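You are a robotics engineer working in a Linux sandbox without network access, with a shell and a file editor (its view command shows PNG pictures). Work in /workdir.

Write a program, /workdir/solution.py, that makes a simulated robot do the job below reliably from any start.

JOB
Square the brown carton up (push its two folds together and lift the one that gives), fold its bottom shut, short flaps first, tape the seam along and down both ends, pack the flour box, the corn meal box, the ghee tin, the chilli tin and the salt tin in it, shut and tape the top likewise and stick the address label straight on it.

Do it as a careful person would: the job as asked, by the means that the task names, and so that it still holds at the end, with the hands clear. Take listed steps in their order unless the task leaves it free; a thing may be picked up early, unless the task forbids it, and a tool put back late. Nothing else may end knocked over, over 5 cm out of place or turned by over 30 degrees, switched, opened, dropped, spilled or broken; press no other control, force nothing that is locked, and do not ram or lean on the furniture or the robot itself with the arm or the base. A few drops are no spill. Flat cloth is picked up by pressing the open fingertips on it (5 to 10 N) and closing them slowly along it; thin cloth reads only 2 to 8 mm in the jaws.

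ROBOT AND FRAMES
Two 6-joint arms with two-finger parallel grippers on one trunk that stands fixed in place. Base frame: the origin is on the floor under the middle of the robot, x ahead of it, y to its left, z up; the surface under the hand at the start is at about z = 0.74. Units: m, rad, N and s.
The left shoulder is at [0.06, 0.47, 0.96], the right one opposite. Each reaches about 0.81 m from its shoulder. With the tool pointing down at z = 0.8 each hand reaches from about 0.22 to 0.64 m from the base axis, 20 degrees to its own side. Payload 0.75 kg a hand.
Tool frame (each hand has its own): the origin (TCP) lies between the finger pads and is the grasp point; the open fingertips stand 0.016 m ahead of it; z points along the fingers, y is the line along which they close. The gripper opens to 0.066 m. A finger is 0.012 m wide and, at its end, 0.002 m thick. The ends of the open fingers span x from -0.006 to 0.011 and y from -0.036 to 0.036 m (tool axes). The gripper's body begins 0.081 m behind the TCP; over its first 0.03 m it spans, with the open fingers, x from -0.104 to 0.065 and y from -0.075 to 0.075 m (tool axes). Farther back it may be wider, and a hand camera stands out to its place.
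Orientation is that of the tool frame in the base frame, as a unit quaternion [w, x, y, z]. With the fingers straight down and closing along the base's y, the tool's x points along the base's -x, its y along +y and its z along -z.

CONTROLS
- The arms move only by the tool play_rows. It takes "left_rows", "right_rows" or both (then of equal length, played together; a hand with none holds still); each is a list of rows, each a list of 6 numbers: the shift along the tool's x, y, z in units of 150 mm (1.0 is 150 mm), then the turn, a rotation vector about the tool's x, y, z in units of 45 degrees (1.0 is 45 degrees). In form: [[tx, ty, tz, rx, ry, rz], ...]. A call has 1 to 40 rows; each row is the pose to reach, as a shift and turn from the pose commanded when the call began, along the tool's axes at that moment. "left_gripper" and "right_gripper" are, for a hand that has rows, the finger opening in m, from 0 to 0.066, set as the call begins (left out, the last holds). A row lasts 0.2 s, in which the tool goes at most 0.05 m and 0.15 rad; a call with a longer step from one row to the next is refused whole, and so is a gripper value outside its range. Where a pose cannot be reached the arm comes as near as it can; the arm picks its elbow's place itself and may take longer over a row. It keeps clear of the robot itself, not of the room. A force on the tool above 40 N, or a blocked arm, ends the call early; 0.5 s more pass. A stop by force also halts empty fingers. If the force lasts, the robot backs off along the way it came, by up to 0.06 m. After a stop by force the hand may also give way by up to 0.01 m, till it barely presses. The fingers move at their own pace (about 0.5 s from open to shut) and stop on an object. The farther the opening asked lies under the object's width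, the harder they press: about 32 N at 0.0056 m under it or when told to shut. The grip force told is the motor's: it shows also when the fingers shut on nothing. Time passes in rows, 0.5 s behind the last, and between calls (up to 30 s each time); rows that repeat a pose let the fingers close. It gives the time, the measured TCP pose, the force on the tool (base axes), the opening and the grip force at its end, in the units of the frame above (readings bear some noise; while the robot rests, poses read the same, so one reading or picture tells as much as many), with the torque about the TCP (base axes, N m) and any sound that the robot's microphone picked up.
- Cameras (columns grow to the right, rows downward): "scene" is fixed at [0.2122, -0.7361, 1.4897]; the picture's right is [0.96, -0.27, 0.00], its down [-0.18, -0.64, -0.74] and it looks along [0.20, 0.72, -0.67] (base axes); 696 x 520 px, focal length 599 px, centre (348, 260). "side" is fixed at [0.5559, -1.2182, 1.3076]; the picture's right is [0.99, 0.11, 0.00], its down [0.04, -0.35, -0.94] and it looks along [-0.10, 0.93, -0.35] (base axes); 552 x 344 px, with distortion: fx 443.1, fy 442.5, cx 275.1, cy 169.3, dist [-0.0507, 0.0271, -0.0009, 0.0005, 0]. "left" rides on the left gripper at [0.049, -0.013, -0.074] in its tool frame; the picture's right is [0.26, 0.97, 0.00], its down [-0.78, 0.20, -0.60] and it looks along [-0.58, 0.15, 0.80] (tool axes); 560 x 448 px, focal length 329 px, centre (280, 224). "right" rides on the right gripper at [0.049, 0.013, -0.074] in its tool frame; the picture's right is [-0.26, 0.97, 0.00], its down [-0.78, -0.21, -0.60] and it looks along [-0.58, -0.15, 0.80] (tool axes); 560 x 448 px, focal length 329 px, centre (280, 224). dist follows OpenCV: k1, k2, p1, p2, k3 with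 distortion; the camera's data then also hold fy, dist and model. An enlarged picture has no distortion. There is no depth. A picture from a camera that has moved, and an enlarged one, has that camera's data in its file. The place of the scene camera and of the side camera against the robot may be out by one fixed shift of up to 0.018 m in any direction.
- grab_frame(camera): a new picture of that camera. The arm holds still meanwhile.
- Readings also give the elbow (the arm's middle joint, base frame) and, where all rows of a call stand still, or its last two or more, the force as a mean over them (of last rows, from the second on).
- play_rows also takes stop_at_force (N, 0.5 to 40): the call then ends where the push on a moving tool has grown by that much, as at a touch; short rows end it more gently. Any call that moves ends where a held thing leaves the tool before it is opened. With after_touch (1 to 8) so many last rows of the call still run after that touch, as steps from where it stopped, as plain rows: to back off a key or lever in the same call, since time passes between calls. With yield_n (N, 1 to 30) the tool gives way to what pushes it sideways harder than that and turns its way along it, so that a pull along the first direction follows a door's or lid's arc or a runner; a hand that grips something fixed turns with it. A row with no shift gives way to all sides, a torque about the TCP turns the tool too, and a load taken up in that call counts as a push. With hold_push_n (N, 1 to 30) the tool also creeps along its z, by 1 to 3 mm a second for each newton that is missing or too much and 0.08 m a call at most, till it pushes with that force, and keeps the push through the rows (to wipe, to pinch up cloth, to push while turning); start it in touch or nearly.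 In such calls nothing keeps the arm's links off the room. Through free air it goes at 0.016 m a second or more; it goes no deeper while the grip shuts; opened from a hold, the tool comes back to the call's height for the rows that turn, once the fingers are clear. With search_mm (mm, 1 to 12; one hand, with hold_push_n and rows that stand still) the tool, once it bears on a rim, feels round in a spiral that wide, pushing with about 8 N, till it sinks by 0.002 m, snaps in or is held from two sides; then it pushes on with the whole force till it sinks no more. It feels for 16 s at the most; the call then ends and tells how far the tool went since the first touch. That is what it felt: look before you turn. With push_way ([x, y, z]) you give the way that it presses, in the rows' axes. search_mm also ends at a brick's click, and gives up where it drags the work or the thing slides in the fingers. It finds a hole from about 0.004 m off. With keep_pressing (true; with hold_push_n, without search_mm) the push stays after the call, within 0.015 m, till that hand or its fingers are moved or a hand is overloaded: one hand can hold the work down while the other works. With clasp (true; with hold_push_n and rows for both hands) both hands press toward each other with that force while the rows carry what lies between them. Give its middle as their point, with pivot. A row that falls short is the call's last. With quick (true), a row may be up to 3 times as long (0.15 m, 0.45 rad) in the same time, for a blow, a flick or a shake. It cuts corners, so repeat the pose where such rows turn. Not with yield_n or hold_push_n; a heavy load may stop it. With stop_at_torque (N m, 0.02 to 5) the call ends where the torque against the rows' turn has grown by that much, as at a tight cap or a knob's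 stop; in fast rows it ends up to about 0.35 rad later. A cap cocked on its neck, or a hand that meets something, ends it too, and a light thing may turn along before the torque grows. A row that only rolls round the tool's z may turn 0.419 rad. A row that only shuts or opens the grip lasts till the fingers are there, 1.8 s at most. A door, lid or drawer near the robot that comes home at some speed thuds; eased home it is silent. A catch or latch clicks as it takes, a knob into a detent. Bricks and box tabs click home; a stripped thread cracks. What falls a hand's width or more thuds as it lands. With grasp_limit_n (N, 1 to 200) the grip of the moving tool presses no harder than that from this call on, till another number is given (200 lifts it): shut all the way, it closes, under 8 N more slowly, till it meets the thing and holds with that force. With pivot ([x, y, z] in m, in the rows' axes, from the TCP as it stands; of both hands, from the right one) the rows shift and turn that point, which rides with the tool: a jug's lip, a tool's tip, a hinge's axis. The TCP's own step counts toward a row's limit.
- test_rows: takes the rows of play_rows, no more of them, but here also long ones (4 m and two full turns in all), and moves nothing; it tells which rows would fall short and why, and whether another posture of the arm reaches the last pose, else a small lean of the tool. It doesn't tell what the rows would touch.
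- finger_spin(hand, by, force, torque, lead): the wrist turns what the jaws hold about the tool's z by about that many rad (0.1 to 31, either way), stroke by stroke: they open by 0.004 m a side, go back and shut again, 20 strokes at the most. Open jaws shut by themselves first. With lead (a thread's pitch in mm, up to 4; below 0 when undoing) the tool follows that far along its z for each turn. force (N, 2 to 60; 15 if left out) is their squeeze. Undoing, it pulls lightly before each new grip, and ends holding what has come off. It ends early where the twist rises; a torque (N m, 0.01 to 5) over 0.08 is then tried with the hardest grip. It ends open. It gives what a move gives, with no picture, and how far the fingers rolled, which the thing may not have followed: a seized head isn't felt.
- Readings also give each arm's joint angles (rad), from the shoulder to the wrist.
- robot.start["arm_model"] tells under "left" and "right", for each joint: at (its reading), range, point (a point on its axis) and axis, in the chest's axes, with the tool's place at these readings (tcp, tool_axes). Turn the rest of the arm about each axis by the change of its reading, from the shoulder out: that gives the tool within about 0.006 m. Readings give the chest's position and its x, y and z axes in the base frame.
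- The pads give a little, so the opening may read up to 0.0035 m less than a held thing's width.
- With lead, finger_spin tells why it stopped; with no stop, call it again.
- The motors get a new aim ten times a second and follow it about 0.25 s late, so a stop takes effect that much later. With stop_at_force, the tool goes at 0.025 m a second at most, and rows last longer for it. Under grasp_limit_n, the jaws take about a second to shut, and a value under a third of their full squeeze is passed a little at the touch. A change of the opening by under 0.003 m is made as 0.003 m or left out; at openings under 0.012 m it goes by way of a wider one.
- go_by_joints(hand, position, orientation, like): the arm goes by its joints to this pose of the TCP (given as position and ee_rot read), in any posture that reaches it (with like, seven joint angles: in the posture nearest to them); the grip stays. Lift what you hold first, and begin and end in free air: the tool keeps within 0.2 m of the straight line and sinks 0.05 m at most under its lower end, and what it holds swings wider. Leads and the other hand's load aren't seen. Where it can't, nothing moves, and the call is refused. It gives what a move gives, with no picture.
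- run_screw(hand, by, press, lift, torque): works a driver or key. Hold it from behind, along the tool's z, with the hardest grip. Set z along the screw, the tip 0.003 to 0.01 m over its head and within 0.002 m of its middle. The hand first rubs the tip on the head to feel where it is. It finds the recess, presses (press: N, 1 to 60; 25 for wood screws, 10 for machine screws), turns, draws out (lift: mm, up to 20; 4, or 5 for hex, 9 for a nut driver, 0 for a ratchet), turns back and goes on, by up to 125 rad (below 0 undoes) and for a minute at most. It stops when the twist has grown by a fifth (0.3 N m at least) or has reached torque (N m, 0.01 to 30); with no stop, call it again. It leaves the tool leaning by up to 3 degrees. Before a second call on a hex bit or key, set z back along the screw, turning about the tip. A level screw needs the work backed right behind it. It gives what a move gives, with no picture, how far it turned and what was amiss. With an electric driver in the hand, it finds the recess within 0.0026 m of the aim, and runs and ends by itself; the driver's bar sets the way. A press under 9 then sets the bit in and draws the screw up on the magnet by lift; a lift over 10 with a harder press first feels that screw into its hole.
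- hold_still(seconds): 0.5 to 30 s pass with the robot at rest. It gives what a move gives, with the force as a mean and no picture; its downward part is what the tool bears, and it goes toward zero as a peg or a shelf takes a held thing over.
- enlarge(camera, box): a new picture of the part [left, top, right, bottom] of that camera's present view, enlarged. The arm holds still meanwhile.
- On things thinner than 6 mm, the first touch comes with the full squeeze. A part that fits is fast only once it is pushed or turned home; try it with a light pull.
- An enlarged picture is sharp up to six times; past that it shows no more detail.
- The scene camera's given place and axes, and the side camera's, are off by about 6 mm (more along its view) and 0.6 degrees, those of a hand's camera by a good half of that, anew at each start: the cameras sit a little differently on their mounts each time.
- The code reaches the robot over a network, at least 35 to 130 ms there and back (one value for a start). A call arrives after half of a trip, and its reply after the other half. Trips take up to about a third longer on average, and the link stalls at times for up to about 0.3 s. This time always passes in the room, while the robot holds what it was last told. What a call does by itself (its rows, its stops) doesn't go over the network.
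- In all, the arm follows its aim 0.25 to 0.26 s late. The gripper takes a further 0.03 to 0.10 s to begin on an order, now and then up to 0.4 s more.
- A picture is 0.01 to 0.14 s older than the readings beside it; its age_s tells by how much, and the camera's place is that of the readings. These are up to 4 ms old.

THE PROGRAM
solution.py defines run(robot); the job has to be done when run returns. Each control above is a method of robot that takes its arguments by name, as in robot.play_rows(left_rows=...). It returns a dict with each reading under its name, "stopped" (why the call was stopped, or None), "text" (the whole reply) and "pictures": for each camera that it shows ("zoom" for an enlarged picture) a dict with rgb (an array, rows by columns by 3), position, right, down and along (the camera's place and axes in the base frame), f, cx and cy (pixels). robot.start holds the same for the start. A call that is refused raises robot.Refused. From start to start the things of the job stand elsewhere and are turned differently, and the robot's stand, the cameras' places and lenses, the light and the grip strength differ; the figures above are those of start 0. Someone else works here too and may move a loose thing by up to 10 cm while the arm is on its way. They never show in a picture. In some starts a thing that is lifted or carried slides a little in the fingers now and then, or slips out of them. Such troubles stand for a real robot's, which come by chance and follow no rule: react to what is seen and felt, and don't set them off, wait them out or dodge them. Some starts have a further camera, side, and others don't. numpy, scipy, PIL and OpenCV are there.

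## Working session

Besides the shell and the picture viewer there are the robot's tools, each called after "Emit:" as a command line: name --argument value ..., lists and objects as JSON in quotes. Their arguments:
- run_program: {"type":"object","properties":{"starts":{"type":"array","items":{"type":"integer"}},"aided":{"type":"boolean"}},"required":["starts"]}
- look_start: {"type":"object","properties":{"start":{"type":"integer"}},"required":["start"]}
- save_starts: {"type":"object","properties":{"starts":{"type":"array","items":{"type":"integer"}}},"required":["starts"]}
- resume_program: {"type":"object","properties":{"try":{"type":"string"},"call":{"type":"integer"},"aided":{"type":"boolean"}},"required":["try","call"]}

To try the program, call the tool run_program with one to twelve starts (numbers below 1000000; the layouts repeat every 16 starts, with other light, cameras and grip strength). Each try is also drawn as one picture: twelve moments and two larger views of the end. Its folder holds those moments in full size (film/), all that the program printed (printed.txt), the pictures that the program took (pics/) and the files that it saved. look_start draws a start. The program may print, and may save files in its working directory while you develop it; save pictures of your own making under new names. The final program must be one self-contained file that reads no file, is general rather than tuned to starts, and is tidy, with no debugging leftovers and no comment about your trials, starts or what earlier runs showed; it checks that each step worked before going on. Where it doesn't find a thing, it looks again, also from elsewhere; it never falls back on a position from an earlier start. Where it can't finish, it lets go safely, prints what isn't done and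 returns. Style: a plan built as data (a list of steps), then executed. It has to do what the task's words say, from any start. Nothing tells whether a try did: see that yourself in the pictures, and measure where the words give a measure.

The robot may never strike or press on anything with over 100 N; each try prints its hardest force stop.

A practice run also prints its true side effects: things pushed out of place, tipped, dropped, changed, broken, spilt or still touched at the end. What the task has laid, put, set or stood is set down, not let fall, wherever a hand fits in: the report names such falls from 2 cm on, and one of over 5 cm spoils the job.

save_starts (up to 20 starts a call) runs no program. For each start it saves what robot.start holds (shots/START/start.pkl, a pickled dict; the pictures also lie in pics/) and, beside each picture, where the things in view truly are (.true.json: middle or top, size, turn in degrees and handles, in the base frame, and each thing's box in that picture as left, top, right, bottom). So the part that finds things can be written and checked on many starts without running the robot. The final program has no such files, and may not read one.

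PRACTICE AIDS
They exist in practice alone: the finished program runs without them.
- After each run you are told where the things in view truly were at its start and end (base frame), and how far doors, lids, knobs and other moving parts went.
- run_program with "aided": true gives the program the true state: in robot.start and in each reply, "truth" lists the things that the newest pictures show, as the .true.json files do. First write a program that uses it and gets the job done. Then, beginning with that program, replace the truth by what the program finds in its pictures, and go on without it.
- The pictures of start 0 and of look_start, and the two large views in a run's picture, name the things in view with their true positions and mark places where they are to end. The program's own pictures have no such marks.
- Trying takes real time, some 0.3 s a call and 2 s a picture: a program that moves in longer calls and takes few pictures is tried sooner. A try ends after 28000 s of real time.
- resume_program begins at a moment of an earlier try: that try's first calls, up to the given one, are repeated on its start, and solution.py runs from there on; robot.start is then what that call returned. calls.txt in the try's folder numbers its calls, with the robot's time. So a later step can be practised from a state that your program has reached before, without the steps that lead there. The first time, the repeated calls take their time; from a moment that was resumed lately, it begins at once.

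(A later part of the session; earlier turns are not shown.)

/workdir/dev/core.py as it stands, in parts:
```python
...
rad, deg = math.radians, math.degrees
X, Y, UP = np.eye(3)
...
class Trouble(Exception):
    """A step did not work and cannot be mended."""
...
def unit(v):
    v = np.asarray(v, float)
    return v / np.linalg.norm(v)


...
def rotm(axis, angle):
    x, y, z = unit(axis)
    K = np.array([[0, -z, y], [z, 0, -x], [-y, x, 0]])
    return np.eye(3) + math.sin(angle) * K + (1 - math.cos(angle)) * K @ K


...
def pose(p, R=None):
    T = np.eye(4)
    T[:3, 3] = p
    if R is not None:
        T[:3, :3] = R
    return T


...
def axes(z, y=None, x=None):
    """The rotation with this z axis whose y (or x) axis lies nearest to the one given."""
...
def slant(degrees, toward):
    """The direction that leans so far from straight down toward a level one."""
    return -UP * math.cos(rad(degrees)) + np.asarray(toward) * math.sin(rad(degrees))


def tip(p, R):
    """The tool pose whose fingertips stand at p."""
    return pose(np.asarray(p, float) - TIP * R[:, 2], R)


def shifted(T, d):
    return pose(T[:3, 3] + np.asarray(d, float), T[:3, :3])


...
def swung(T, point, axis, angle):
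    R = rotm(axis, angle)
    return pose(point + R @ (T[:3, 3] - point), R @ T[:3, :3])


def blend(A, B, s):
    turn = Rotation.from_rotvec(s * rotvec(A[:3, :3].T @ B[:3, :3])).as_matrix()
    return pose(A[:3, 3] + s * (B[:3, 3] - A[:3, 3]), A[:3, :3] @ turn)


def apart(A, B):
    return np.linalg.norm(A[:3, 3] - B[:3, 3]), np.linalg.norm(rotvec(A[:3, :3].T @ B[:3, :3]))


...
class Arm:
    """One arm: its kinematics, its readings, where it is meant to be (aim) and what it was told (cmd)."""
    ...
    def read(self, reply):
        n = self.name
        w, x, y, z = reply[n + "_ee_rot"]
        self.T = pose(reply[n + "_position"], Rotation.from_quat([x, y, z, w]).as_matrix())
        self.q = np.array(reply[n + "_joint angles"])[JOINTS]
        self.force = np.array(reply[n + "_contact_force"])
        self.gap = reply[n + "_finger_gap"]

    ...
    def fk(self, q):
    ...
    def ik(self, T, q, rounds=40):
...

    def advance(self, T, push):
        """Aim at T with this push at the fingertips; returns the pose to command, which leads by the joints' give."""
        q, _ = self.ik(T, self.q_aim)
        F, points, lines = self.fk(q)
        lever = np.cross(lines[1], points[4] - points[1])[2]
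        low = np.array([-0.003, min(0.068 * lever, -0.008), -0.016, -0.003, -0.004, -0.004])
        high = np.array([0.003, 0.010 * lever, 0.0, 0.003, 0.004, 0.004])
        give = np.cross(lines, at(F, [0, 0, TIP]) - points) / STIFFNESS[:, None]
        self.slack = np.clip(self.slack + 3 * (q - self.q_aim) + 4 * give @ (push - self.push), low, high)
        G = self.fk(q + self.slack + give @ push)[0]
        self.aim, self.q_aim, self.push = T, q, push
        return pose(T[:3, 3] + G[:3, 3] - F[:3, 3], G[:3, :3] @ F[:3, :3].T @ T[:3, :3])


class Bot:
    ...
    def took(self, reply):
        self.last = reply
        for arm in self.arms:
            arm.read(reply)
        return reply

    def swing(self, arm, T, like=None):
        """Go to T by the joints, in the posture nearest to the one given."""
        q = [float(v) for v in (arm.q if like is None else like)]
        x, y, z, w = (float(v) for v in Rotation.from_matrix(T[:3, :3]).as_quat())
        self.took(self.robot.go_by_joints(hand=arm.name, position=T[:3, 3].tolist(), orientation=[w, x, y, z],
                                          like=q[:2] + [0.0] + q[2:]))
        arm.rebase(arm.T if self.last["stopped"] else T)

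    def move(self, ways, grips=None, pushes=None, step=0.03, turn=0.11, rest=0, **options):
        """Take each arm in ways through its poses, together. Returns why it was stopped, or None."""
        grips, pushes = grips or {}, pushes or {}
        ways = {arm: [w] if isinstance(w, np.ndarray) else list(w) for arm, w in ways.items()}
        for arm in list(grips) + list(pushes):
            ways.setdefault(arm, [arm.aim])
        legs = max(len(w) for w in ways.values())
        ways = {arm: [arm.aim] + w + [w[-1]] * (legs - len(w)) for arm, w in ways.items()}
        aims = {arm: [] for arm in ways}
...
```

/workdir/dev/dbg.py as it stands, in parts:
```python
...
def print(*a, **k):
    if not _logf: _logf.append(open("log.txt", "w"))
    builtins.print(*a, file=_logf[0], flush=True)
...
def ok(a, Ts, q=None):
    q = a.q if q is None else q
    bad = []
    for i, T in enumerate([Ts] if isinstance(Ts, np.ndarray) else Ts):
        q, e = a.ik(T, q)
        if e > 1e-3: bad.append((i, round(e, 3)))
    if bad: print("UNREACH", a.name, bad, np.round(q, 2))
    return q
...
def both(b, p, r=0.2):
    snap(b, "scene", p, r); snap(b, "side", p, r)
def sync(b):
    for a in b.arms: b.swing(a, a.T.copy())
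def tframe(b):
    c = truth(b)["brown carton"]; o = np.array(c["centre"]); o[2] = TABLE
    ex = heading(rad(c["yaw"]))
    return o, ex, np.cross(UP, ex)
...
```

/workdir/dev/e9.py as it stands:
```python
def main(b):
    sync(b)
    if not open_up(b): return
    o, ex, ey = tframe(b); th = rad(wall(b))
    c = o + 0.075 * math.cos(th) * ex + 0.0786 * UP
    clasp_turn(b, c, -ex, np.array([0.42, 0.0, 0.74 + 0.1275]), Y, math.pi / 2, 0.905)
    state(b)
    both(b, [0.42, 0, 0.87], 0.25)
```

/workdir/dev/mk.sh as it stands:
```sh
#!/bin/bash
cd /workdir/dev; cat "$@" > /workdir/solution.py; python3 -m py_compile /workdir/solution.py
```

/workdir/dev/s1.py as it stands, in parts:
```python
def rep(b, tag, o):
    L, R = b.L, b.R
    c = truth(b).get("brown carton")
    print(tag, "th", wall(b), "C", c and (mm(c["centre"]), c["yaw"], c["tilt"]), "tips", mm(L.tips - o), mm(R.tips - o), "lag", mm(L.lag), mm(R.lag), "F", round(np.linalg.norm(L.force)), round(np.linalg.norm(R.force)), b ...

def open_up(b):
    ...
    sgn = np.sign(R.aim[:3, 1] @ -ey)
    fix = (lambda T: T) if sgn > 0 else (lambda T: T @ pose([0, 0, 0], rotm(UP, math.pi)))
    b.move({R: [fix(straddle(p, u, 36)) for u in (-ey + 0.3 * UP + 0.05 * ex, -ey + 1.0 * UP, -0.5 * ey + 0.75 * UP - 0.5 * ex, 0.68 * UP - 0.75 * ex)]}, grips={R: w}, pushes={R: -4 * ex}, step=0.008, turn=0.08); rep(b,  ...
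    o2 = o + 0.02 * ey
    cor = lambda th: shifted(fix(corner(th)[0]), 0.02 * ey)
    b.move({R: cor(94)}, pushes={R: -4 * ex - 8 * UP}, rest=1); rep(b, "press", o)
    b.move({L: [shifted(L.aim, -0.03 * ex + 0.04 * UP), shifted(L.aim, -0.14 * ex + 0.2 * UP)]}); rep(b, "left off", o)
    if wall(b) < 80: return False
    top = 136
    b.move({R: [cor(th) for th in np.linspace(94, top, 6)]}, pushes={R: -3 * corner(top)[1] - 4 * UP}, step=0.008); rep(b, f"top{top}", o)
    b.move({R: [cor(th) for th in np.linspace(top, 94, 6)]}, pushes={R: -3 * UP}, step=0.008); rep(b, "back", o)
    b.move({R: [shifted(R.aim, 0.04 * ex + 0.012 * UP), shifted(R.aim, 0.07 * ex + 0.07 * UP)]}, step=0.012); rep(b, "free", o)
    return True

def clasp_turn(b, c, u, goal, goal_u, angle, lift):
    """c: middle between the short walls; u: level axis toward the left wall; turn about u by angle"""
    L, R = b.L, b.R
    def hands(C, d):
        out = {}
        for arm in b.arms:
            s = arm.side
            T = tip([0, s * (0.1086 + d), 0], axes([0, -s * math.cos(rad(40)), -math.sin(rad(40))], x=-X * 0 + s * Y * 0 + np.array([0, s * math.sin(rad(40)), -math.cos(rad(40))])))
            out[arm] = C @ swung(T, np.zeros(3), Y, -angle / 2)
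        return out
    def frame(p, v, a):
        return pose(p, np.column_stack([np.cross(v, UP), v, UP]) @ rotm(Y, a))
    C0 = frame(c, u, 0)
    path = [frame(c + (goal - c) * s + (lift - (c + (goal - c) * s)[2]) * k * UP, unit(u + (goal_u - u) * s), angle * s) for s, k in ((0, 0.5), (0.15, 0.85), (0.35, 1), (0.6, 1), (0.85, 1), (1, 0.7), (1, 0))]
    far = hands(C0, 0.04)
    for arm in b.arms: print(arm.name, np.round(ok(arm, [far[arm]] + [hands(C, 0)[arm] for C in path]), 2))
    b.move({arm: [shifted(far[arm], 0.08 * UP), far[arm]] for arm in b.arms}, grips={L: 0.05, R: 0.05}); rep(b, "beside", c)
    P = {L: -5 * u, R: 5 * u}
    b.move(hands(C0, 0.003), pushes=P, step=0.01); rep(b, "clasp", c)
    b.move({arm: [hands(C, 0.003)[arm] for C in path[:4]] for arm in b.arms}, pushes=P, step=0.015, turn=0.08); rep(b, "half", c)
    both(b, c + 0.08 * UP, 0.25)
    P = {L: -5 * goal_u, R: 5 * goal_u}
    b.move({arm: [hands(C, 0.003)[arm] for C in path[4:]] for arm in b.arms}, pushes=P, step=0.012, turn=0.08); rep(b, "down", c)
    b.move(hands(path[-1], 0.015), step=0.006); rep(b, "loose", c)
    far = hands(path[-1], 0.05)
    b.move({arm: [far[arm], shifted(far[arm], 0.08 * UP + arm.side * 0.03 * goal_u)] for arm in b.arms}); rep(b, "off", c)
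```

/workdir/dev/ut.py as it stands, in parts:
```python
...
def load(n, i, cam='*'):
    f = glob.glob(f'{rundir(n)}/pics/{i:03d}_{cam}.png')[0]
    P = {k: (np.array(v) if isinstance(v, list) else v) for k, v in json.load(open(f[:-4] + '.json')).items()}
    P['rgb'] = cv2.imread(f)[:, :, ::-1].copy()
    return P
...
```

Emit:
run_program --starts '[8]' --aided true

```text
start 8: the program ran to its end; ended at 53 s after 26 calls; force stops 0; side effects: none; picture: runs/029_start8/film.png
truly, at the start (base frame, m): brown carton middle [0.438, 0.176, 0.742], turned -90.0 degrees; flour box middle [0.456, 0.448, 0.761], turned -35.0 degrees; brown carton inside top [0.394, 0.176, 0.818], turned -90.0 degrees; corn meal box middle [0.575, 0.519, 0.761], turned 24.0 degrees; ghee tin middle [0.298, 0.356, 0.761], turned -72.0 degrees; chilli tin middle [0.446, 0.635, 0.758], turned -171.0 degrees; salt tin middle [0.28, 0.47, 0.758], turned 159.0 degrees; address label middle [0.438, -0.37, 0.815], turned -64.0 degrees; brown carton back bottom flap middle [0.35, 0.026, 0.751], turned to 0.0 degrees (shut 90.0, open 0.0); brown carton right bottom flap middle [0.354, -0.004, 0.744], turned to -0.0 degrees (shut 90.0, open 0.0); brown carton front bottom flap middle [0.349, 0.176, 0.742], turned to 0.0 degrees (shut 90.0, open 0.0); brown carton back wall middle [0.439, 0.026, 0.751], turned to 178.0 degrees (shut 90.0, open 0.0); brown carton left bottom flap middle [0.353, 0.206, 0.748], turned to 0.0 degrees (shut 90.0, open 0.0); brown carton right wall middle [0.439, -0.004, 0.744], turned to 2.0 degrees (shut 90.0, open 0.0); brown carton left wall middle [0.438, 0.206, 0.748], turned to 2.0 degrees (shut 90.0, open 0.0); brown carton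 back top flap middle [0.527, 0.026, 0.751], turned to 0.0 degrees (shut 90.0, open 0.0)
truly, at the end (base frame, m): brown carton middle [0.46, 0.034, 0.742], turned -85.0 degrees; flour box middle [0.456, 0.448, 0.761], turned -35.0 degrees; brown carton inside top [0.416, 0.031, 0.818], turned -85.0 degrees; corn meal box middle [0.575, 0.519, 0.761], turned 24.0 degrees; ghee tin middle [0.298, 0.356, 0.761], turned -72.0 degrees; chilli tin middle [0.446, 0.635, 0.758], turned -171.0 degrees; salt tin middle [0.28, 0.47, 0.758], turned 159.0 degrees; address label middle [0.438, -0.37, 0.815], turned -64.0 degrees; brown carton left wall middle [0.452, 0.129, 0.818], turned to 80.5 degrees (shut 90.0, open 0.0); brown carton left bottom flap middle [0.368, 0.121, 0.818], turned to -0.0 degrees (shut 90.0, open 0.0); brown carton left top flap middle [0.537, 0.136, 0.818], turned to 0.0 degrees (shut 90.0, open 0.0); brown carton back wall middle [0.462, 0.01, 0.893], turned to 99.5 degrees (shut 90.0, open 0.0); brown carton right wall middle [0.47, -0.084, 0.817], turned to 80.5 degrees (shut 90.0, open 0.0); brown carton right bottom flap middle [0.386, -0.092, 0.817], turned to -0.0 degrees (shut 90.0, open 0.0); brown carton back bottom flap middle [0.374, 0.002, 0.893], turned to 0.0 degrees (shut 90.0, open 0.0); brown carton back top flap middle [0.551, 0.018, 0.893], turned to 0.0 degrees (shut 90.0, open 0.0)
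truly, parts that move: brown carton back bottom flap turns from 90 (shut) to 0 (open) degrees: 0 at the start, 0 to 0 on the way, 0 at the end; brown carton right bottom flap turns from 90 (shut) to 0 (open) degrees: -0 at the start, -0 to -0 on the way, -0 at the end; brown carton front bottom flap turns from 90 (shut) to 0 (open) degrees: 0 at the start, 0 to 0 on the way, 0 at the end; brown carton back wall turns from 90 (shut) to 0 (open) degrees: 178 at the start, 45 to 178 on the way, 99.5 at the end; brown carton left bottom flap turns from 90 (shut) to 0 (open) degrees: 0 at the start, 0 to 0 on the way, -0 at the end; brown carton right wall turns from 90 (shut) to 0 (open) degrees: 2 at the start, 2 to 135 on the way, 80.5 at the end; brown carton left wall turns from 90 (shut) to 0 (open) degrees: 2 at the start, 2 to 96.8 on the way, 80.5 at the end; brown carton back top flap turns from 90 (shut) to 0 (open) degrees: 0 at the start, 0 to 0 on the way, 0 at the end
```

```bash
cd /workdir; dev/lg | tail -n +9; python3 dev/mont.py l -s 0.45 -c 4 'pics/*zoom.png'; cat $(ls -d runs/* | tail -1)/calls.txt | tail -3
```

```text
left off th 97.5 C ([440, 31, 742], -88.0, 0) tips [-1, 109, 216] [12, -219, 139] lag [1, -1, 0] [8, -4, 7] F 7 14 
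top136 th 135.0 C ([451, 27, 742], -89.0, 0) tips [0, 109, 217] [25, -146, 103] lag [0, -2, -1] [-5, 9, 3] F 6 26 
back th 99.6 C ([449, 19, 742], -90.0, 0) tips [0, 109, 218] [20, -226, 139] lag [0, -2, -2] [0, 4, 7] F 5 19 
free th 80.5 C ([449, 19, 742], -90.0, 0) tips [0, 109, 218] [21, -293, 214] lag [0, -2, -2] [-1, 0, 2] F 6 7 
UNREACH left [(0, np.float64(0.134)), (1, np.float64(0.108))] [ 0.4   0.77  1.41  1.11  1.41 -1.25]
left [ 0.4   0.77  1.41  1.11  1.41 -1.25]
UNREACH right [(0, np.float64(0.134)), (1, np.float64(0.109))] [ 0.4   0.77  1.41  1.11  1.41 -1.25]
right [ 0.4   0.77  1.41  1.11  1.41 -1.25]
beside th 80.5 C ([449, 19, 742], -90.0, 0) tips [0, 168, 90] [3, -147, 86] lag [0, -20, -90] [-3, -2, -86] F 4 6 
clasp th 84.0 C ([460, 33, 743], -85.0, 1) tips [-10, 127, 84] [-2, -104, 82] lag [10, -15, -84] [2, -7, -82] F 14 14 
half th 80.5 C ([460, 34, 742], -85.0, 0) tips [-18, 116, 173] [-5, -104, 171] lag [1, -8, -87] [-12, -12, -85] F 13 14 
down th 80.5 C ([460, 34, 742], -85.0, 0) tips [-34, 113, 139] [-23, -105, 139] lag [5, -8, -90] [-6, -13, -90] F 5 6 
loose th 80.5 C ([460, 34, 742], -85.0, 0) tips [-25, 137, 136] [-17, -130, 133] lag [-4, -20, -87] [-12, -1, -84] F 5 16 
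off th 80.5 C ([460, 34, 742], -85.0, 0) tips [-10, 202, 212] [-7, -197, 210] lag [-19, -20, -83] [-22, 2, -82] F 6 6 
     Bb=0 Bt=0 C[460, 34, 742] y-85 t0 L=80 Lb=-0 Lt=0 R=80 Rb=-0
/workdir/runs/029_start8 4 (234, 1252, 3)
24 52.5 s play_rows
25 52.6 s enlarge
26 52.7 s enlarge
```

View /tmp/m.png

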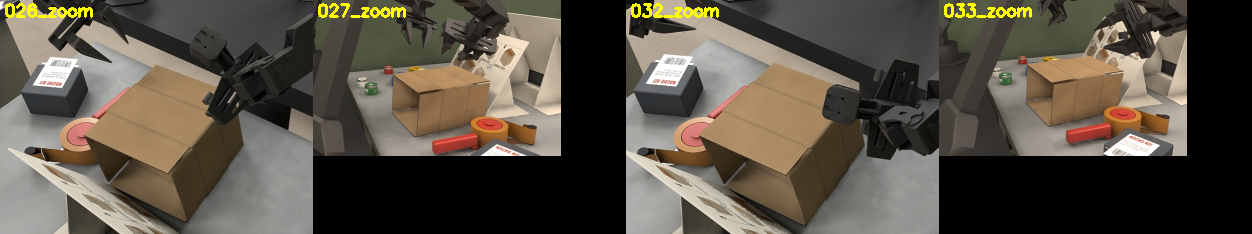

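```bash
cd /workdir/dev; cat > off.py <<'EOF'
import pickle
exec(open('/workdir/dev/core.py').read())
np.set_printoptions(precision=2, suppress=True, linewidth=200)
st=pickle.load(open('/workdir/shots/8/start.pkl','rb'))
L,R=Arm('left',st),Arm('right',st)
def allik(a,T):
    out=[]
    for q3 in (-2.5,-1.2,0,1.2,2.5):
        for q4 in (-1,1):
            for q5 in (-2,0,2):
                q0=a.q.copy(); q0[2:]=1.3,q3,q4,q5
                q,e=a.ik(T,q0,80)
                if e<1e-3 and not any(np.abs(q-o).max()<0.05 for o in out): out.append(q)
    return out
EOF
python3 - <<'EOF'
exec(open('/workdir/dev/off.py').read())
for a in (L,R):
  s=a.side
  for ang,c in ((-45,[.45,.01,.8186]),(-30,[.45,.01,.88]),(0,[.43,0,.905]),(45,[.42,0,.8675])):
    T = tip([0, s * (0.1086+0.02), 0], axes([0, -s * math.cos(rad(40)), -math.sin(rad(40))], x=np.array([0, s * math.sin(rad(40)), -math.cos(rad(40))])))
    T=shifted(swung(T,np.zeros(3),Y,rad(ang)),c)
    print(a.name,ang,T[:3,2],allik(a,T))
print(L.limits, L.q, R.q)
EOF
grep -i -m3 "reach\|short" ../runs/029*/calls.txt | cut -c1-300
```

```text
left -45 [ 0.45 -0.77 -0.45] [array([ 0.52,  0.54,  2.15, -0.72, -0.73, -0.59]), array([0.52, 0.54, 2.15, 2.42, 0.73, 2.55])]
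left -30 [ 0.32 -0.77 -0.56] [array([ 0.48,  0.35,  2.05, -1.39, -0.57,  0.28]), array([ 0.48,  0.35,  2.05,  1.75,  0.57, -2.86])]
left 0 [ 0.   -0.77 -0.64] [array([ 0.44,  0.37,  1.81, -2.02, -0.88,  1.28]), array([ 0.44,  0.37,  1.81,  1.12,  0.88, -1.86])]
left 45 [-0.45 -0.77 -0.45] [array([ 0.37,  0.74,  1.45, -2.05, -1.43,  1.86]), array([ 0.37,  0.74,  1.45,  1.09,  1.43, -1.28])]
right -45 [ 0.45  0.77 -0.45] [array([ 0.57,  0.56,  2.11, -0.68, -0.69, -0.59]), array([0.57, 0.56, 2.11, 2.46, 0.69, 2.55])]
right -30 [ 0.32  0.77 -0.56] [array([ 0.53,  0.37,  2.01, -1.38, -0.53,  0.3 ]), array([ 0.53,  0.37,  2.01,  1.76,  0.53, -2.84])]
right 0 [ 0.    0.77 -0.64] [array([ 0.44,  0.37,  1.81, -2.02, -0.88,  1.28]), array([ 0.44,  0.37,  1.81,  1.12,  0.88, -1.86])]
right 45 [-0.45  0.77 -0.45] [array([ 0.37,  0.74,  1.45, -2.05, -1.43,  1.86]), array([ 0.37,  0.74,  1.45,  1.09,  1.43, -1.28])]
[[-3.05  3.05]
 [-1.82  1.22]
 [ 0.03  3.11]
 [-3.05  3.05]
 [-1.83  2.2 ]
 [-3.05  3.05]] [ 0.34 -0.41  2.   -0.    1.57  0.34] [1.17 0.96 0.39 0.   1.8  1.17]
```

```bash
cd /workdir/dev; python3 - <<'EOF'
s=open('core.py').read()
s=s.replace('''    def advance(self, T, push):''','''    def postures(self, T):
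        """The joint angles, elbow up, that reach T."""
        found = []
        for roll in (-2.2, -0.7, 0.7, 2.2):
            for bend in (-1.0, 1.0):
                for spin in (-1.6, 1.6):
                    q, miss = self.ik(T, [0.6, 0.3, 1.5, roll, bend, spin], 25)
                    if miss < 3e-4 and all(np.abs(q - other).max() > 0.1 for other in found):
                        found.append(q)
        return found

    def room(self, q, poses):
        """How far (rad) the joints stay from their limits and from a stretched wrist along poses; -1 if out of reach."""
        least, T = 1.0, self.fk(q)[0]
        for goal in poses:
            d, a = apart(T, goal)
            n = max(1, math.ceil(max(d / 0.04, a / 0.15)))
            for i in range(n):
                nxt, miss = self.ik(blend(T, goal, (i + 1) / n), q, 12)
                if miss > 3e-4 or np.abs(nxt - q).max() > 0.7:
                    return -1.0
                q = nxt
                least = min(least, (q - self.limits[:, 0]).min(), (self.limits[:, 1] - q).min(), abs(q[4]))
            T = goal
        return least

    def advance(self, T, push):''')
s=s.replace('''    def move(self, ways,''','''    def ready(self, arm, poses):
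        """Take the arm through free air to the first of poses, in a posture from which it can follow the others."""
        if arm.room(arm.q_aim, poses) > 0.12:
            self.move({arm: poses[0]}, step=0.04, turn=0.13)
            return
        scored = [(min(arm.room(q, poses), 0.3) - 0.01 * np.abs(q - arm.q).sum(), tuple(q)) for q in arm.postures(poses[0])]
        if not scored or max(scored)[0] < -0.5:
            raise Trouble(f"the {arm.name} arm cannot reach its work")
        self.swing(arm, poses[0], max(scored)[1])

    def move(self, ways,''')
open('core.py','w').write(s)
s=open('s1.py').read()
s=s.replace('''    for arm in b.arms: print(arm.name, np.round(ok(arm, [far[arm]] + [hands(C, 0)[arm] for C in path]), 2))
    b.move({arm: [shifted(far[arm], 0.08 * UP), far[arm]] for arm in b.arms}, grips''','''    for arm in b.arms: b.ready(arm, [shifted(far[arm], 0.14 * UP), far[arm]] + [hands(C, 0)[arm] for C in path])
    b.move(far, grips''').replace("top = 136","top = 146")
open('s1.py','w').write(s)
EOF
./mk.sh core.py dbg.py s1.py e9.py
```

```text
(no output)
```

Emit:
run_program --starts '[8]' --aided true

```text
start 8: the program ran to its end; ended at 57 s after 27 calls; force stops 0; side effects: none; picture: runs/030_start8/film.png
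truly, at the start (base frame, m): brown carton middle [0.438, 0.176, 0.742], turned -90.0 degrees; flour box middle [0.456, 0.448, 0.761], turned -35.0 degrees; brown carton inside top [0.394, 0.176, 0.818], turned -90.0 degrees; corn meal box middle [0.575, 0.519, 0.761], turned 24.0 degrees; ghee tin middle [0.298, 0.356, 0.761], turned -72.0 degrees; chilli tin middle [0.446, 0.635, 0.758], turned -171.0 degrees; salt tin middle [0.28, 0.47, 0.758], turned 159.0 degrees; address label middle [0.438, -0.37, 0.815], turned -64.0 degrees; brown carton back bottom flap middle [0.35, 0.026, 0.751], turned to 0.0 degrees (shut 90.0, open 0.0); brown carton right bottom flap middle [0.354, -0.004, 0.744], turned to -0.0 degrees (shut 90.0, open 0.0); brown carton front bottom flap middle [0.349, 0.176, 0.742], turned to 0.0 degrees (shut 90.0, open 0.0); brown carton back wall middle [0.439, 0.026, 0.751], turned to 178.0 degrees (shut 90.0, open 0.0); brown carton left bottom flap middle [0.353, 0.206, 0.748], turned to 0.0 degrees (shut 90.0, open 0.0); brown carton right wall middle [0.439, -0.004, 0.744], turned to 2.0 degrees (shut 90.0, open 0.0); brown carton left wall middle [0.438, 0.206, 0.748], turned to 2.0 degrees (shut 90.0, open 0.0); brown carton back top flap middle [0.527, 0.026, 0.751], turned to 0.0 degrees (shut 90.0, open 0.0)
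truly, at the end (base frame, m): brown carton middle [0.429, 0.13, 0.742], turned -100.0 degrees; flour box middle [0.456, 0.448, 0.761], turned -35.0 degrees; brown carton inside top [0.385, 0.137, 0.818], turned -100.0 degrees; corn meal box middle [0.575, 0.519, 0.761], turned 24.0 degrees; ghee tin middle [0.298, 0.356, 0.761], turned -72.0 degrees; chilli tin middle [0.446, 0.635, 0.758], turned -171.0 degrees; salt tin middle [0.28, 0.47, 0.758], turned 159.0 degrees; address label middle [0.438, -0.37, 0.815], turned -64.0 degrees; brown carton left wall middle [0.438, 0.186, 0.801], turned to 48.6 degrees (shut 90.0, open 0.0); brown carton left bottom flap middle [0.354, 0.2, 0.801], turned to 0.0 degrees (shut 90.0, open 0.0); brown carton left top flap middle [0.522, 0.171, 0.801], turned to -0.0 degrees (shut 90.0, open 0.0); brown carton back wall middle [0.412, 0.032, 0.858], turned to 131.4 degrees (shut 90.0, open 0.0); brown carton back bottom flap middle [0.325, 0.047, 0.858], turned to 0.1 degrees (shut 90.0, open 0.0); brown carton back top flap middle [0.5, 0.017, 0.858], turned to 0.1 degrees (shut 90.0, open 0.0); red tape gun middle [0.506, -0.183, 0.769], turned -1.0 degrees; brown carton front bottom flap middle [0.341, 0.144, 0.742], turned to 0.0 degrees (shut 90.0, open 0.0)
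truly, parts that move: brown carton back bottom flap turns from 90 (shut) to 0 (open) degrees: 0 at the start, 0 to 0.1 on the way, 0.1 at the end; brown carton right bottom flap turns from 90 (shut) to 0 (open) degrees: -0 at the start, -0 to 1.4 on the way, 1.4 at the end; brown carton front bottom flap turns from 90 (shut) to 0 (open) degrees: 0 at the start, 0 to 0 on the way, 0 at the end; brown carton back wall turns from 90 (shut) to 0 (open) degrees: 178 at the start, 45 to 178 on the way, 131.4 at the end; brown carton left bottom flap turns from 90 (shut) to 0 (open) degrees: 0 at the start, 0 to 0 on the way, 0 at the end; brown carton right wall turns from 90 (shut) to 0 (open) degrees: 2 at the start, 2 to 135 on the way, 38.8 at the end; brown carton left wall turns from 90 (shut) to 0 (open) degrees: 2 at the start, 2 to 97.1 on the way, 48.6 at the end; brown carton back top flap turns from 90 (shut) to 0 (open) degrees: 0 at the start, 0 to 0.1 on the way, 0.1 at the end
```

```bash
cd /workdir; dev/lg | tail -n +9; python3 dev/mont.py l -s 0.45 -c 4 'pics/*zoom.png'; cat $(ls -d runs/* | tail -1)/calls.txt | tail -3
```

```text
top146 th 135.0 C ([450, 39, 742], -89.0, 0) tips [2, 108, 218] [29, -134, 103] lag [-2, -1, -2] [-9, 12, -15] F 6 17 
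back th 93.4 C ([443, 27, 742], -92.0, 0) tips [2, 108, 219] [17, -232, 145] lag [-2, -1, -3] [3, 9, 1] F 5 18 
free th 84.9 C ([443, 27, 742], -92.0, 0) tips [3, 108, 220] [20, -302, 218] lag [-3, -1, -4] [0, 10, -2] F 6 7 
beside th 84.9 C ([443, 27, 742], -92.0, 0) tips [7, 148, -1] [-4, -150, -2] lag [-2, 1, 1] [-1, 1, 2] F 10 9 
clasp th 62.4 C ([448, 23, 775], -88.0, 19) tips [0, 104, -1] [-9, -104, 0] lag [4, 8, 1] [5, -7, 0] F 12 12 
half th 64.0 C ([443, 56, 757], -96.0, 9) tips [-18, 88, 93] [-22, -116, 88] lag [6, 11, -6] [7, -8, -2] F 12 13 
down th 27.4 C ([427, 124, 757], -100.0, 9) tips [-31, 79, 53] [-29, -122, 49] lag [8, 13, -4] [6, -10, 0] F 10 4 
loose th 38.8 C ([429, 129, 742], -100.0, 0) tips [-23, 103, 49] [-22, -146, 47] lag [1, 0, 0] [-1, 2, 2] F 17 17 
off th 48.6 C ([429, 130, 742], -100.0, 0) tips [-23, 168, 127] [-21, -210, 127] lag [0, 0, 2] [-2, 1, 1] F 6 7 
     Bb=0 Bt=0 C[429, 130, 742] y-100 t0 Fb=0 L=49 Lb=0 Lt=-0
/workdir/runs/030_start8 4 (234, 1252, 3)
25 57.0 s play_rows
26 57.1 s enlarge
27 57.2 s enlarge
```

View /tmp/m.png

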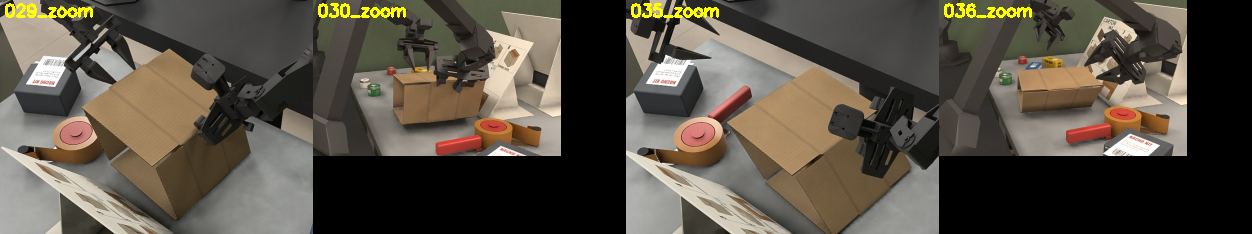

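```bash
cd /workdir/dev; sed -n 12,20p ../runs/030*/calls.txt; cat > e11.py <<'EOF'
def main(b):
    sync(b); L, R = b.L, b.R
    o, ex, ey = tframe(b); c = o + 0.078 * UP; rep(b, "0", c)
    A = {a: a.aim.copy() for a in b.arms}
    for d in (0.025, 0.032, 0.038, 0.044, 0.05, 0.056):
        b.move({a: shifted(A[a], -a.side * d * Y) for a in b.arms}, step=0.004); rep(b, f"d{d}", c)
        if d in (0.038, 0.05): both(b, c, 0.16)
EOF
./mk.sh core.py dbg.py s1.py e11.py
```

```text
12 25.8 s play_rows
13 30.4 s play_rows
14 35.5 s play_rows
15 38.1 s play_rows
16 41.5 s go_by_joints
17 44.3 s go_by_joints
18 45.9 s play_rows
19 47.4 s play_rows
20 51.2 s play_rows
```

Emit:
resume_program --try "030_start8" --call 18 --aided true

```text
start 8: the program ran to its end; ended at 55 s after 14 calls; force stops 0; side effects: kit carton right is still touched; kit carton left is still touched; kit carton back bottom is still touched; kit carton right bottom is still touched; picture: runs/031_start8/film.png
truly, at the start (base frame, m): brown carton middle [0.438, 0.176, 0.742], turned -90.0 degrees; flour box middle [0.456, 0.448, 0.761], turned -35.0 degrees; brown carton inside top [0.394, 0.176, 0.818], turned -90.0 degrees; corn meal box middle [0.575, 0.519, 0.761], turned 24.0 degrees; ghee tin middle [0.298, 0.356, 0.761], turned -72.0 degrees; chilli tin middle [0.446, 0.635, 0.758], turned -171.0 degrees; salt tin middle [0.28, 0.47, 0.758], turned 159.0 degrees; address label middle [0.438, -0.37, 0.815], turned -64.0 degrees; brown carton back bottom flap middle [0.35, 0.026, 0.751], turned to 0.0 degrees (shut 90.0, open 0.0); brown carton right bottom flap middle [0.354, -0.004, 0.744], turned to -0.0 degrees (shut 90.0, open 0.0); brown carton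 front bottom flap middle [0.349, 0.176, 0.742], turned to 0.0 degrees (shut 90.0, open 0.0); brown carton back wall middle [0.439, 0.026, 0.751], turned to 178.0 degrees (shut 90.0, open 0.0); brown carton left bottom flap middle [0.353, 0.206, 0.748], turned to 0.0 degrees (shut 90.0, open 0.0); brown carton right wall middle [0.439, -0.004, 0.744], turned to 2.0 degrees (shut 90.0, open 0.0); brown carton left wall middle [0.438, 0.206, 0.748], turned to 2.0 degrees (shut 90.0, open 0.0); brown carton back top flap middle [0.527, 0.026, 0.751], turned to 0.0 degrees (shut 90.0, open 0.0)
truly, at the end (base frame, m): brown carton middle [0.449, 0.023, 0.752], turned -89.0 degrees; flour box middle [0.456, 0.448, 0.761], turned -35.0 degrees; corn meal box middle [0.575, 0.519, 0.761], turned 24.0 degrees; ghee tin middle [0.298, 0.356, 0.761], turned -72.0 degrees; chilli tin middle [0.446, 0.635, 0.758], turned -171.0 degrees; salt tin middle [0.28, 0.47, 0.758], turned 159.0 degrees; address label middle [0.438, -0.37, 0.815], turned -64.0 degrees; brown carton left wall middle [0.447, 0.12, 0.818], turned to 77.0 degrees (shut 90.0, open 0.0); brown carton right wall middle [0.451, -0.093, 0.838], turned to 77.0 degrees (shut 90.0, open 0.0); brown carton left top flap middle [0.532, 0.122, 0.818], turned to 0.0 degrees (shut 90.0, open 0.0); brown carton right bottom flap middle [0.366, -0.091, 0.838], turned to 3.8 degrees (shut 90.0, open 0.0); brown carton left bottom flap middle [0.363, 0.119, 0.818], turned to -0.0 degrees (shut 90.0, open 0.0); brown carton right top flap middle [0.536, -0.091, 0.837], turned to -0.0 degrees (shut 90.0, open 0.0); red tape gun middle [0.506, -0.183, 0.769], turned -1.0 degrees; brown carton back wall middle [0.45, 0.004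, 0.904], turned to 103.0 degrees (shut 90.0, open 0.0); brown carton front top flap middle [0.538, 0.025, 0.752], turned to 0.7 degrees (shut 90.0, open 0.0)
truly, parts that move: brown carton back bottom flap turns from 90 (shut) to 0 (open) degrees: 0 at the start, 0 to 0 on the way, 0 at the end; brown carton right bottom flap turns from 90 (shut) to 0 (open) degrees: -0 at the start, -0 to 3.8 on the way, 3.8 at the end; brown carton front bottom flap turns from 90 (shut) to 0 (open) degrees: 0 at the start, 0 to 0 on the way, 0 at the end; brown carton back wall turns from 90 (shut) to 0 (open) degrees: 178 at the start, 45 to 178 on the way, 103 at the end; brown carton left bottom flap turns from 90 (shut) to 0 (open) degrees: 0 at the start, 0 to 0 on the way, -0 at the end; brown carton right wall turns from 90 (shut) to 0 (open) degrees: 2 at the start, 2 to 135 on the way, 77 at the end; brown carton left wall turns from 90 (shut) to 0 (open) degrees: 2 at the start, 2 to 97.1 on the way, 77 at the end; brown carton back top flap turns from 90 (shut) to 0 (open) degrees: 0 at the start, 0 to 0 on the way, 0 at the end
```

```bash
cd /workdir; dev/lg; python3 dev/mont.py l -s 0.8 -c 2 'pics/*zoom.png'
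```

```text
0 th 84.9 C ([443, 27, 742], -92.0, 0) tips [7, 141, -3] [-4, -157, -4] lag [0, 0, 2] [0, 1, 2] F 4 4 
d0.025 th 84.9 C ([443, 27, 742], -92.0, 0) tips [7, 116, -2] [-4, -130, -3] lag [-1, 0, 1] [0, -1, 2] F 9 11 
d0.032 th 83.0 C ([443, 27, 742], -92.0, 0) tips [8, 110, -1] [-4, -123, -3] lag [-1, -1, 1] [1, -1, 1] F 8 10 
d0.038 th 82.2 C ([446, 26, 742], -89.0, 0) tips [10, 108, -1] [-1, -121, -4] lag [-4, -5, 1] [-3, 3, 2] F 11 12 
d0.044 th 82.2 C ([445, 25, 743], -90.0, 1) tips [15, 107, -3] [3, -121, -5] lag [-8, -10, 2] [-6, 9, 3] F 13 14 
d0.05 th 76.7 C ([446, 23, 752], -89.0, 6) tips [19, 105, -3] [7, -120, -6] lag [-12, -14, 2] [-10, 14, 4] F 15 17 
d0.056 th 77.0 C ([449, 24, 752], -89.0, 5) tips [22, 106, -5] [11, -120, -7] lag [-16, -21, 4] [-15, 20, 6] F 19 21 
/workdir/runs/031_start8 4 (832, 1114, 3)
```

View /tmp/m.png

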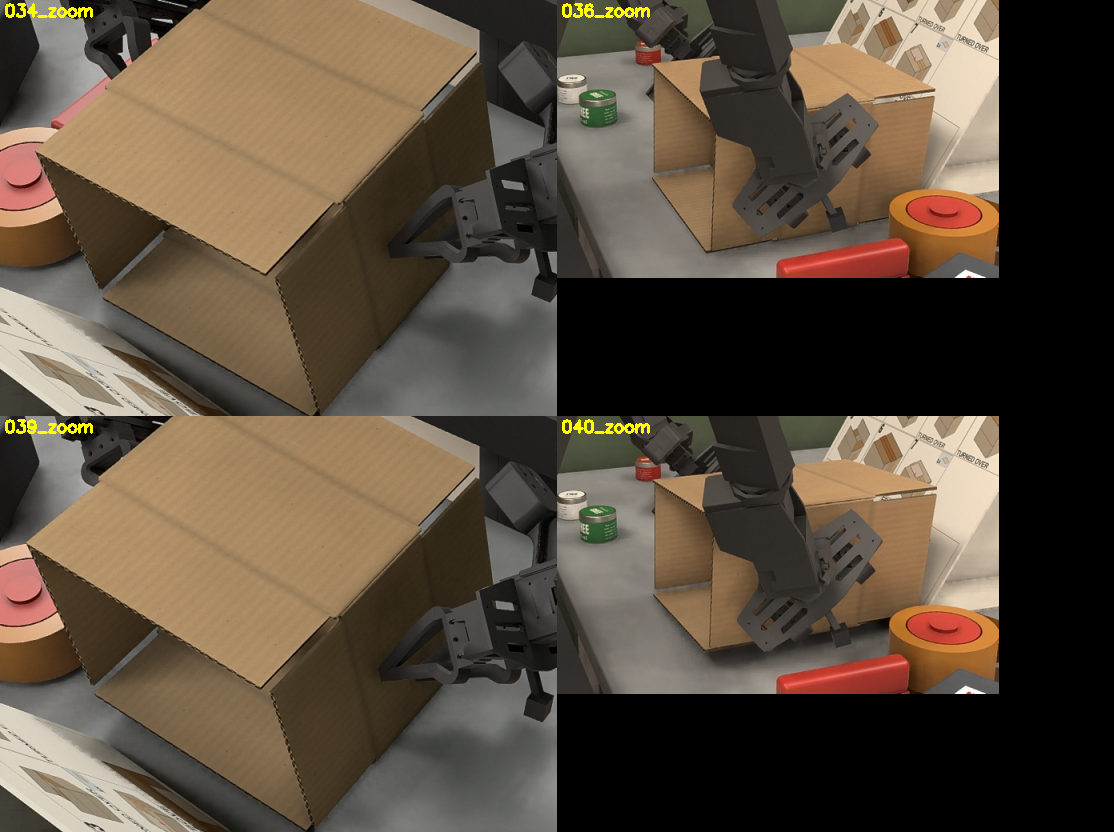

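```bash
cd /workdir/dev; python3 - <<'EOF'
s=open('s1.py').read()
s=s.replace("top = 146","top = 137").replace("""rep(b, f"top{top}", o)
""","""rep(b, f"top{top}", o)
    b.took(b.robot.hold_still(seconds=8))
""")
i=s.index("def clasp_turn")
s=s[:i]+'''def clasp_turn(b, c, u, goal, goal_u, angle, lift, swing=-25, spot=(0, 0.02), tilt=32):
    """c: middle between the short walls; u: level axis toward the left wall; turn about u by angle"""
    L, R = b.L, b.R
    def hands(C, d):
        out = {}
        for arm in b.arms:
            s = arm.side
            T = tip([0, s * (0.112 + d), 0], axes(slant(90 - tilt, -s * Y), x=-UP))
            out[arm] = C @ shifted(swung(T, np.zeros(3), Y, rad(swing)), [spot[0], 0, spot[1]])
        return out
    def frame(p, v, a):
        return pose(p, np.column_stack([np.cross(v, UP), v, UP]) @ rotm(Y, a))
    C0 = frame(c, u, 0)
    path = [frame(c + (goal - c) * s + (lift - (c + (goal - c) * s)[2]) * k * UP, unit(u + (goal_u - u) * s), angle * s) for s, k in ((0, 0.5), (0.15, 0.85), (0.35, 1), (0.6, 1), (0.85, 1), (1, 0.7), (1, 0))]
    far = hands(C0, 0.035)
    for arm in b.arms: b.ready(arm, [shifted(far[arm], 0.12 * UP), far[arm]] + [hands(C, 0)[arm] for C in path])
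    b.move(far, grips={L: 0.05, R: 0.05}); rep(b, "beside", c)
    P = {L: -5 * u, R: 5 * u}
    b.move(hands(C0, 0.0), pushes=P, step=0.01); rep(b, "clasp", c)
    b.move({arm: [hands(C, 0.0)[arm] for C in path[:4]] for arm in b.arms}, pushes=P, step=0.015, turn=0.08); rep(b, "half", c)
    both(b, c + 0.08 * UP, 0.25)
    P = {L: -5 * goal_u, R: 5 * goal_u}
    b.move({arm: [hands(C, 0.0)[arm] for C in path[4:]] for arm in b.arms}, pushes=P, step=0.012, turn=0.08); rep(b, "down", c)
    b.move(hands(path[-1], 0.015), step=0.006); rep(b, "loose", c)
    far = hands(path[-1], 0.05)
    b.move({arm: [far[arm], shifted(far[arm], 0.08 * UP + arm.side * 0.03 * goal_u)] for arm in b.arms}); rep(b, "off", c)
'''
open('s1.py','w').write(s)
EOF
./mk.sh core.py dbg.py s1.py e9.py
```

```text
(no output)
```

Emit:
run_program --starts '[8]' --aided true

```text
start 8: the program ran to its end; ended at 67 s after 28 calls; force stops 2, the hardest at 41 N; side effects: kit carton back is still touched; picture: runs/032_start8/film.png
truly, at the start (base frame, m): brown carton middle [0.438, 0.176, 0.742], turned -90.0 degrees; flour box middle [0.456, 0.448, 0.761], turned -35.0 degrees; brown carton inside top [0.394, 0.176, 0.818], turned -90.0 degrees; corn meal box middle [0.575, 0.519, 0.761], turned 24.0 degrees; ghee tin middle [0.298, 0.356, 0.761], turned -72.0 degrees; chilli tin middle [0.446, 0.635, 0.758], turned -171.0 degrees; salt tin middle [0.28, 0.47, 0.758], turned 159.0 degrees; address label middle [0.438, -0.37, 0.815], turned -64.0 degrees; brown carton back bottom flap middle [0.35, 0.026, 0.751], turned to 0.0 degrees (shut 90.0, open 0.0); brown carton right bottom flap middle [0.354, -0.004, 0.744], turned to -0.0 degrees (shut 90.0,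 open 0.0); brown carton front bottom flap middle [0.349, 0.176, 0.742], turned to 0.0 degrees (shut 90.0, open 0.0); brown carton back wall middle [0.439, 0.026, 0.751], turned to 178.0 degrees (shut 90.0, open 0.0); brown carton left bottom flap middle [0.353, 0.206, 0.748], turned to 0.0 degrees (shut 90.0, open 0.0); brown carton right wall middle [0.439, -0.004, 0.744], turned to 2.0 degrees (shut 90.0, open 0.0); brown carton left wall middle [0.438, 0.206, 0.748], turned to 2.0 degrees (shut 90.0, open 0.0); brown carton back top flap middle [0.527, 0.026, 0.751], turned to 0.0 degrees (shut 90.0, open 0.0)
truly, at the end (base frame, m): brown carton middle [0.389, 0.086, 0.776], turned -93.0 degrees; flour box middle [0.456, 0.448, 0.761], turned -35.0 degrees; brown carton inside top [0.364, 0.093, 0.861], turned -93.0 degrees; corn meal box middle [0.575, 0.519, 0.761], turned 24.0 degrees; ghee tin middle [0.298, 0.356, 0.761], turned -72.0 degrees; chilli tin middle [0.446, 0.635, 0.758], turned -171.0 degrees; salt tin middle [0.28, 0.47, 0.758], turned 159.0 degrees; address label middle [0.438, -0.37, 0.815], turned -64.0 degrees; brown carton left wall middle [0.413, 0.198, 0.844], turned to 91.2 degrees (shut 90.0, open 0.0); brown carton back wall middle [0.426, 0.097, 0.925], turned to 88.8 degrees (shut 90.0, open 0.0); brown carton left top flap middle [0.496, 0.193, 0.824], turned to -0.0 degrees (shut 90.0, open 0.0); brown carton back top flap middle [0.512, 0.091, 0.904], turned to 0.0 degrees (shut 90.0, open 0.0); brown carton left bottom flap middle [0.331, 0.204, 0.864], turned to -0.0 degrees (shut 90.0, open 0.0); brown carton back bottom flap middle [0.34, 0.103, 0.946], turned to 0.0 degrees (shut 90.0, open 0.0); red tape gun middle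 [0.506, -0.183, 0.769], turned -1.0 degrees; brown carton right wall middle [0.402, -0.015, 0.857], turned to 91.2 degrees (shut 90.0, open 0.0)
truly, parts that move: brown carton back bottom flap turns from 90 (shut) to 0 (open) degrees: 0 at the start, 0 to 0 on the way, 0 at the end; brown carton right bottom flap turns from 90 (shut) to 0 (open) degrees: -0 at the start, -0 to -0 on the way, 0 at the end; brown carton front bottom flap turns from 90 (shut) to 0 (open) degrees: 0 at the start, 0 to 0 on the way, 0 at the end; brown carton back wall turns from 90 (shut) to 0 (open) degrees: 178 at the start, 45 to 178 on the way, 88.8 at the end; brown carton left bottom flap turns from 90 (shut) to 0 (open) degrees: 0 at the start, 0 to 0 on the way, -0 at the end; brown carton right wall turns from 90 (shut) to 0 (open) degrees: 2 at the start, 2 to 135 on the way, 91.2 at the end; brown carton left wall turns from 90 (shut) to 0 (open) degrees: 2 at the start, 2 to 97.1 on the way, 91.2 at the end; brown carton back top flap turns from 90 (shut) to 0 (open) degrees: 0 at the start, 0 to 0 on the way, 0 at the end
```

```bash
cd /workdir; dev/lg | tail -n +9; python3 dev/mont.py l -s 0.45 -c 4 'pics/*zoom.png'; cat $(ls -d runs/* | tail -1)/calls.txt | tail -3
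```

```text
top137 th 135.0 C ([450, 29, 742], -88.0, 0) tips [2, 108, 218] [28, -144, 103] lag [-2, 0, -2] [-8, 8, 2] F 6 24 
back th 99.4 C ([444, 20, 742], -91.0, 0) tips [3, 108, 220] [20, -225, 139] lag [-3, -1, -4] [0, 3, 7] F 4 20 
free th 91.8 C ([444, 20, 742], -91.0, 0) tips [3, 108, 221] [21, -295, 215] lag [-3, -1, -5] [-1, 2, 1] F 3 8 
beside th 91.8 C ([444, 20, 742], -91.0, 0) tips [2, 146, 18] [-3, -147, 18] lag [0, 1, 2] [1, 0, 2] F 4 4 
clasp th 89.5 C ([446, 22, 742], -93.0, 0) tips [4, 113, 18] [-2, -112, 19] lag [-2, -1, 2] [0, 0, 1] F 15 15 
half th 87.0 C ([447, 18, 742], -91.0, 0) tips [-3, 85, 109] [-8, -113, 100] lag [6, 13, -11] [9, -12, -2] F 12 13 
down th 81.2 C ([446, 18, 742], -91.0, 0) tips [12, 75, 117] [-4, -131, 54] lag [0, 0, 0] [0, 0, 0] F 5 12 stopped in row 11 (left hand): the force on the tool passed its limit at 40 N (the readings are from after the st
loose th 70.3 C ([446, 23, 771], -91.0, 16) tips [12, 91, 116] [-3, -146, 65] lag [0, 0, 0] [0, 0, 0] F 9 3 stopped in row 13 (left hand): the force on the tool passed its limit at 41 N (the readings are from after the s
off th 91.2 C ([390, 86, 776], -93.0, 14) tips [-3, 173, 132] [-3, -216, 137] lag [-2, -3, -3] [-1, 1, -8] F 16 16 
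     Bb=0 Bt=0 C[390, 86, 776] y-93 t14 L=91 Lb=-0 Lt=-0 R=91
/workdir/runs/032_start8 4 (234, 1252, 3)
26 66.9 s play_rows
27 67.0 s enlarge
28 67.0 s enlarge
```

View /tmp/m.png

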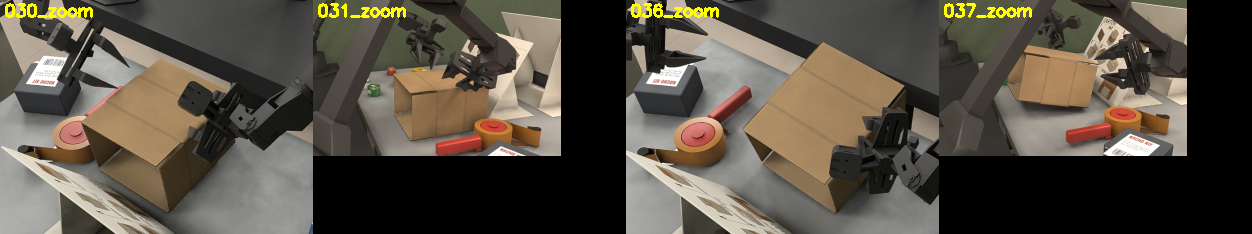

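```bash
cd /workdir/dev; sed -n 15,21p ../runs/032*/calls.txt; cat > e11.py <<'EOF'
def main(b):
    sync(b); L, R = b.L, b.R
    o, ex, ey = tframe(b); c = o + 0.078 * UP; rep(b, "0", c)
    A = {a: shifted(a.aim, -a.side * 0.034 * Y) for a in b.arms}
    for f in (5, 10, 15):
        P = {a: -a.side * f * Y for a in b.arms}
        b.move(A, pushes=P, step=0.008); rep(b, f"f{f}", c)
        for z in (0.01, 0.025):
            b.move({a: shifted(A[a], z * UP) for a in b.arms}, pushes=P, step=0.005); rep(b, f" z{z}", c)
        if f == 10: both(b, c, 0.16)
        b.move(A, pushes=P, step=0.005); rep(b, f" back", c)
        b.move({a: shifted(A[a], a.side * 0.01 * Y) for a in b.arms}, step=0.008)
EOF
./mk.sh core.py dbg.py s1.py e11.py
```

```text
15 41.7 s play_rows
16 44.3 s play_rows
17 48.1 s go_by_joints
18 51.5 s go_by_joints
19 52.9 s play_rows
20 54.3 s play_rows
21 58.1 s play_rows
```

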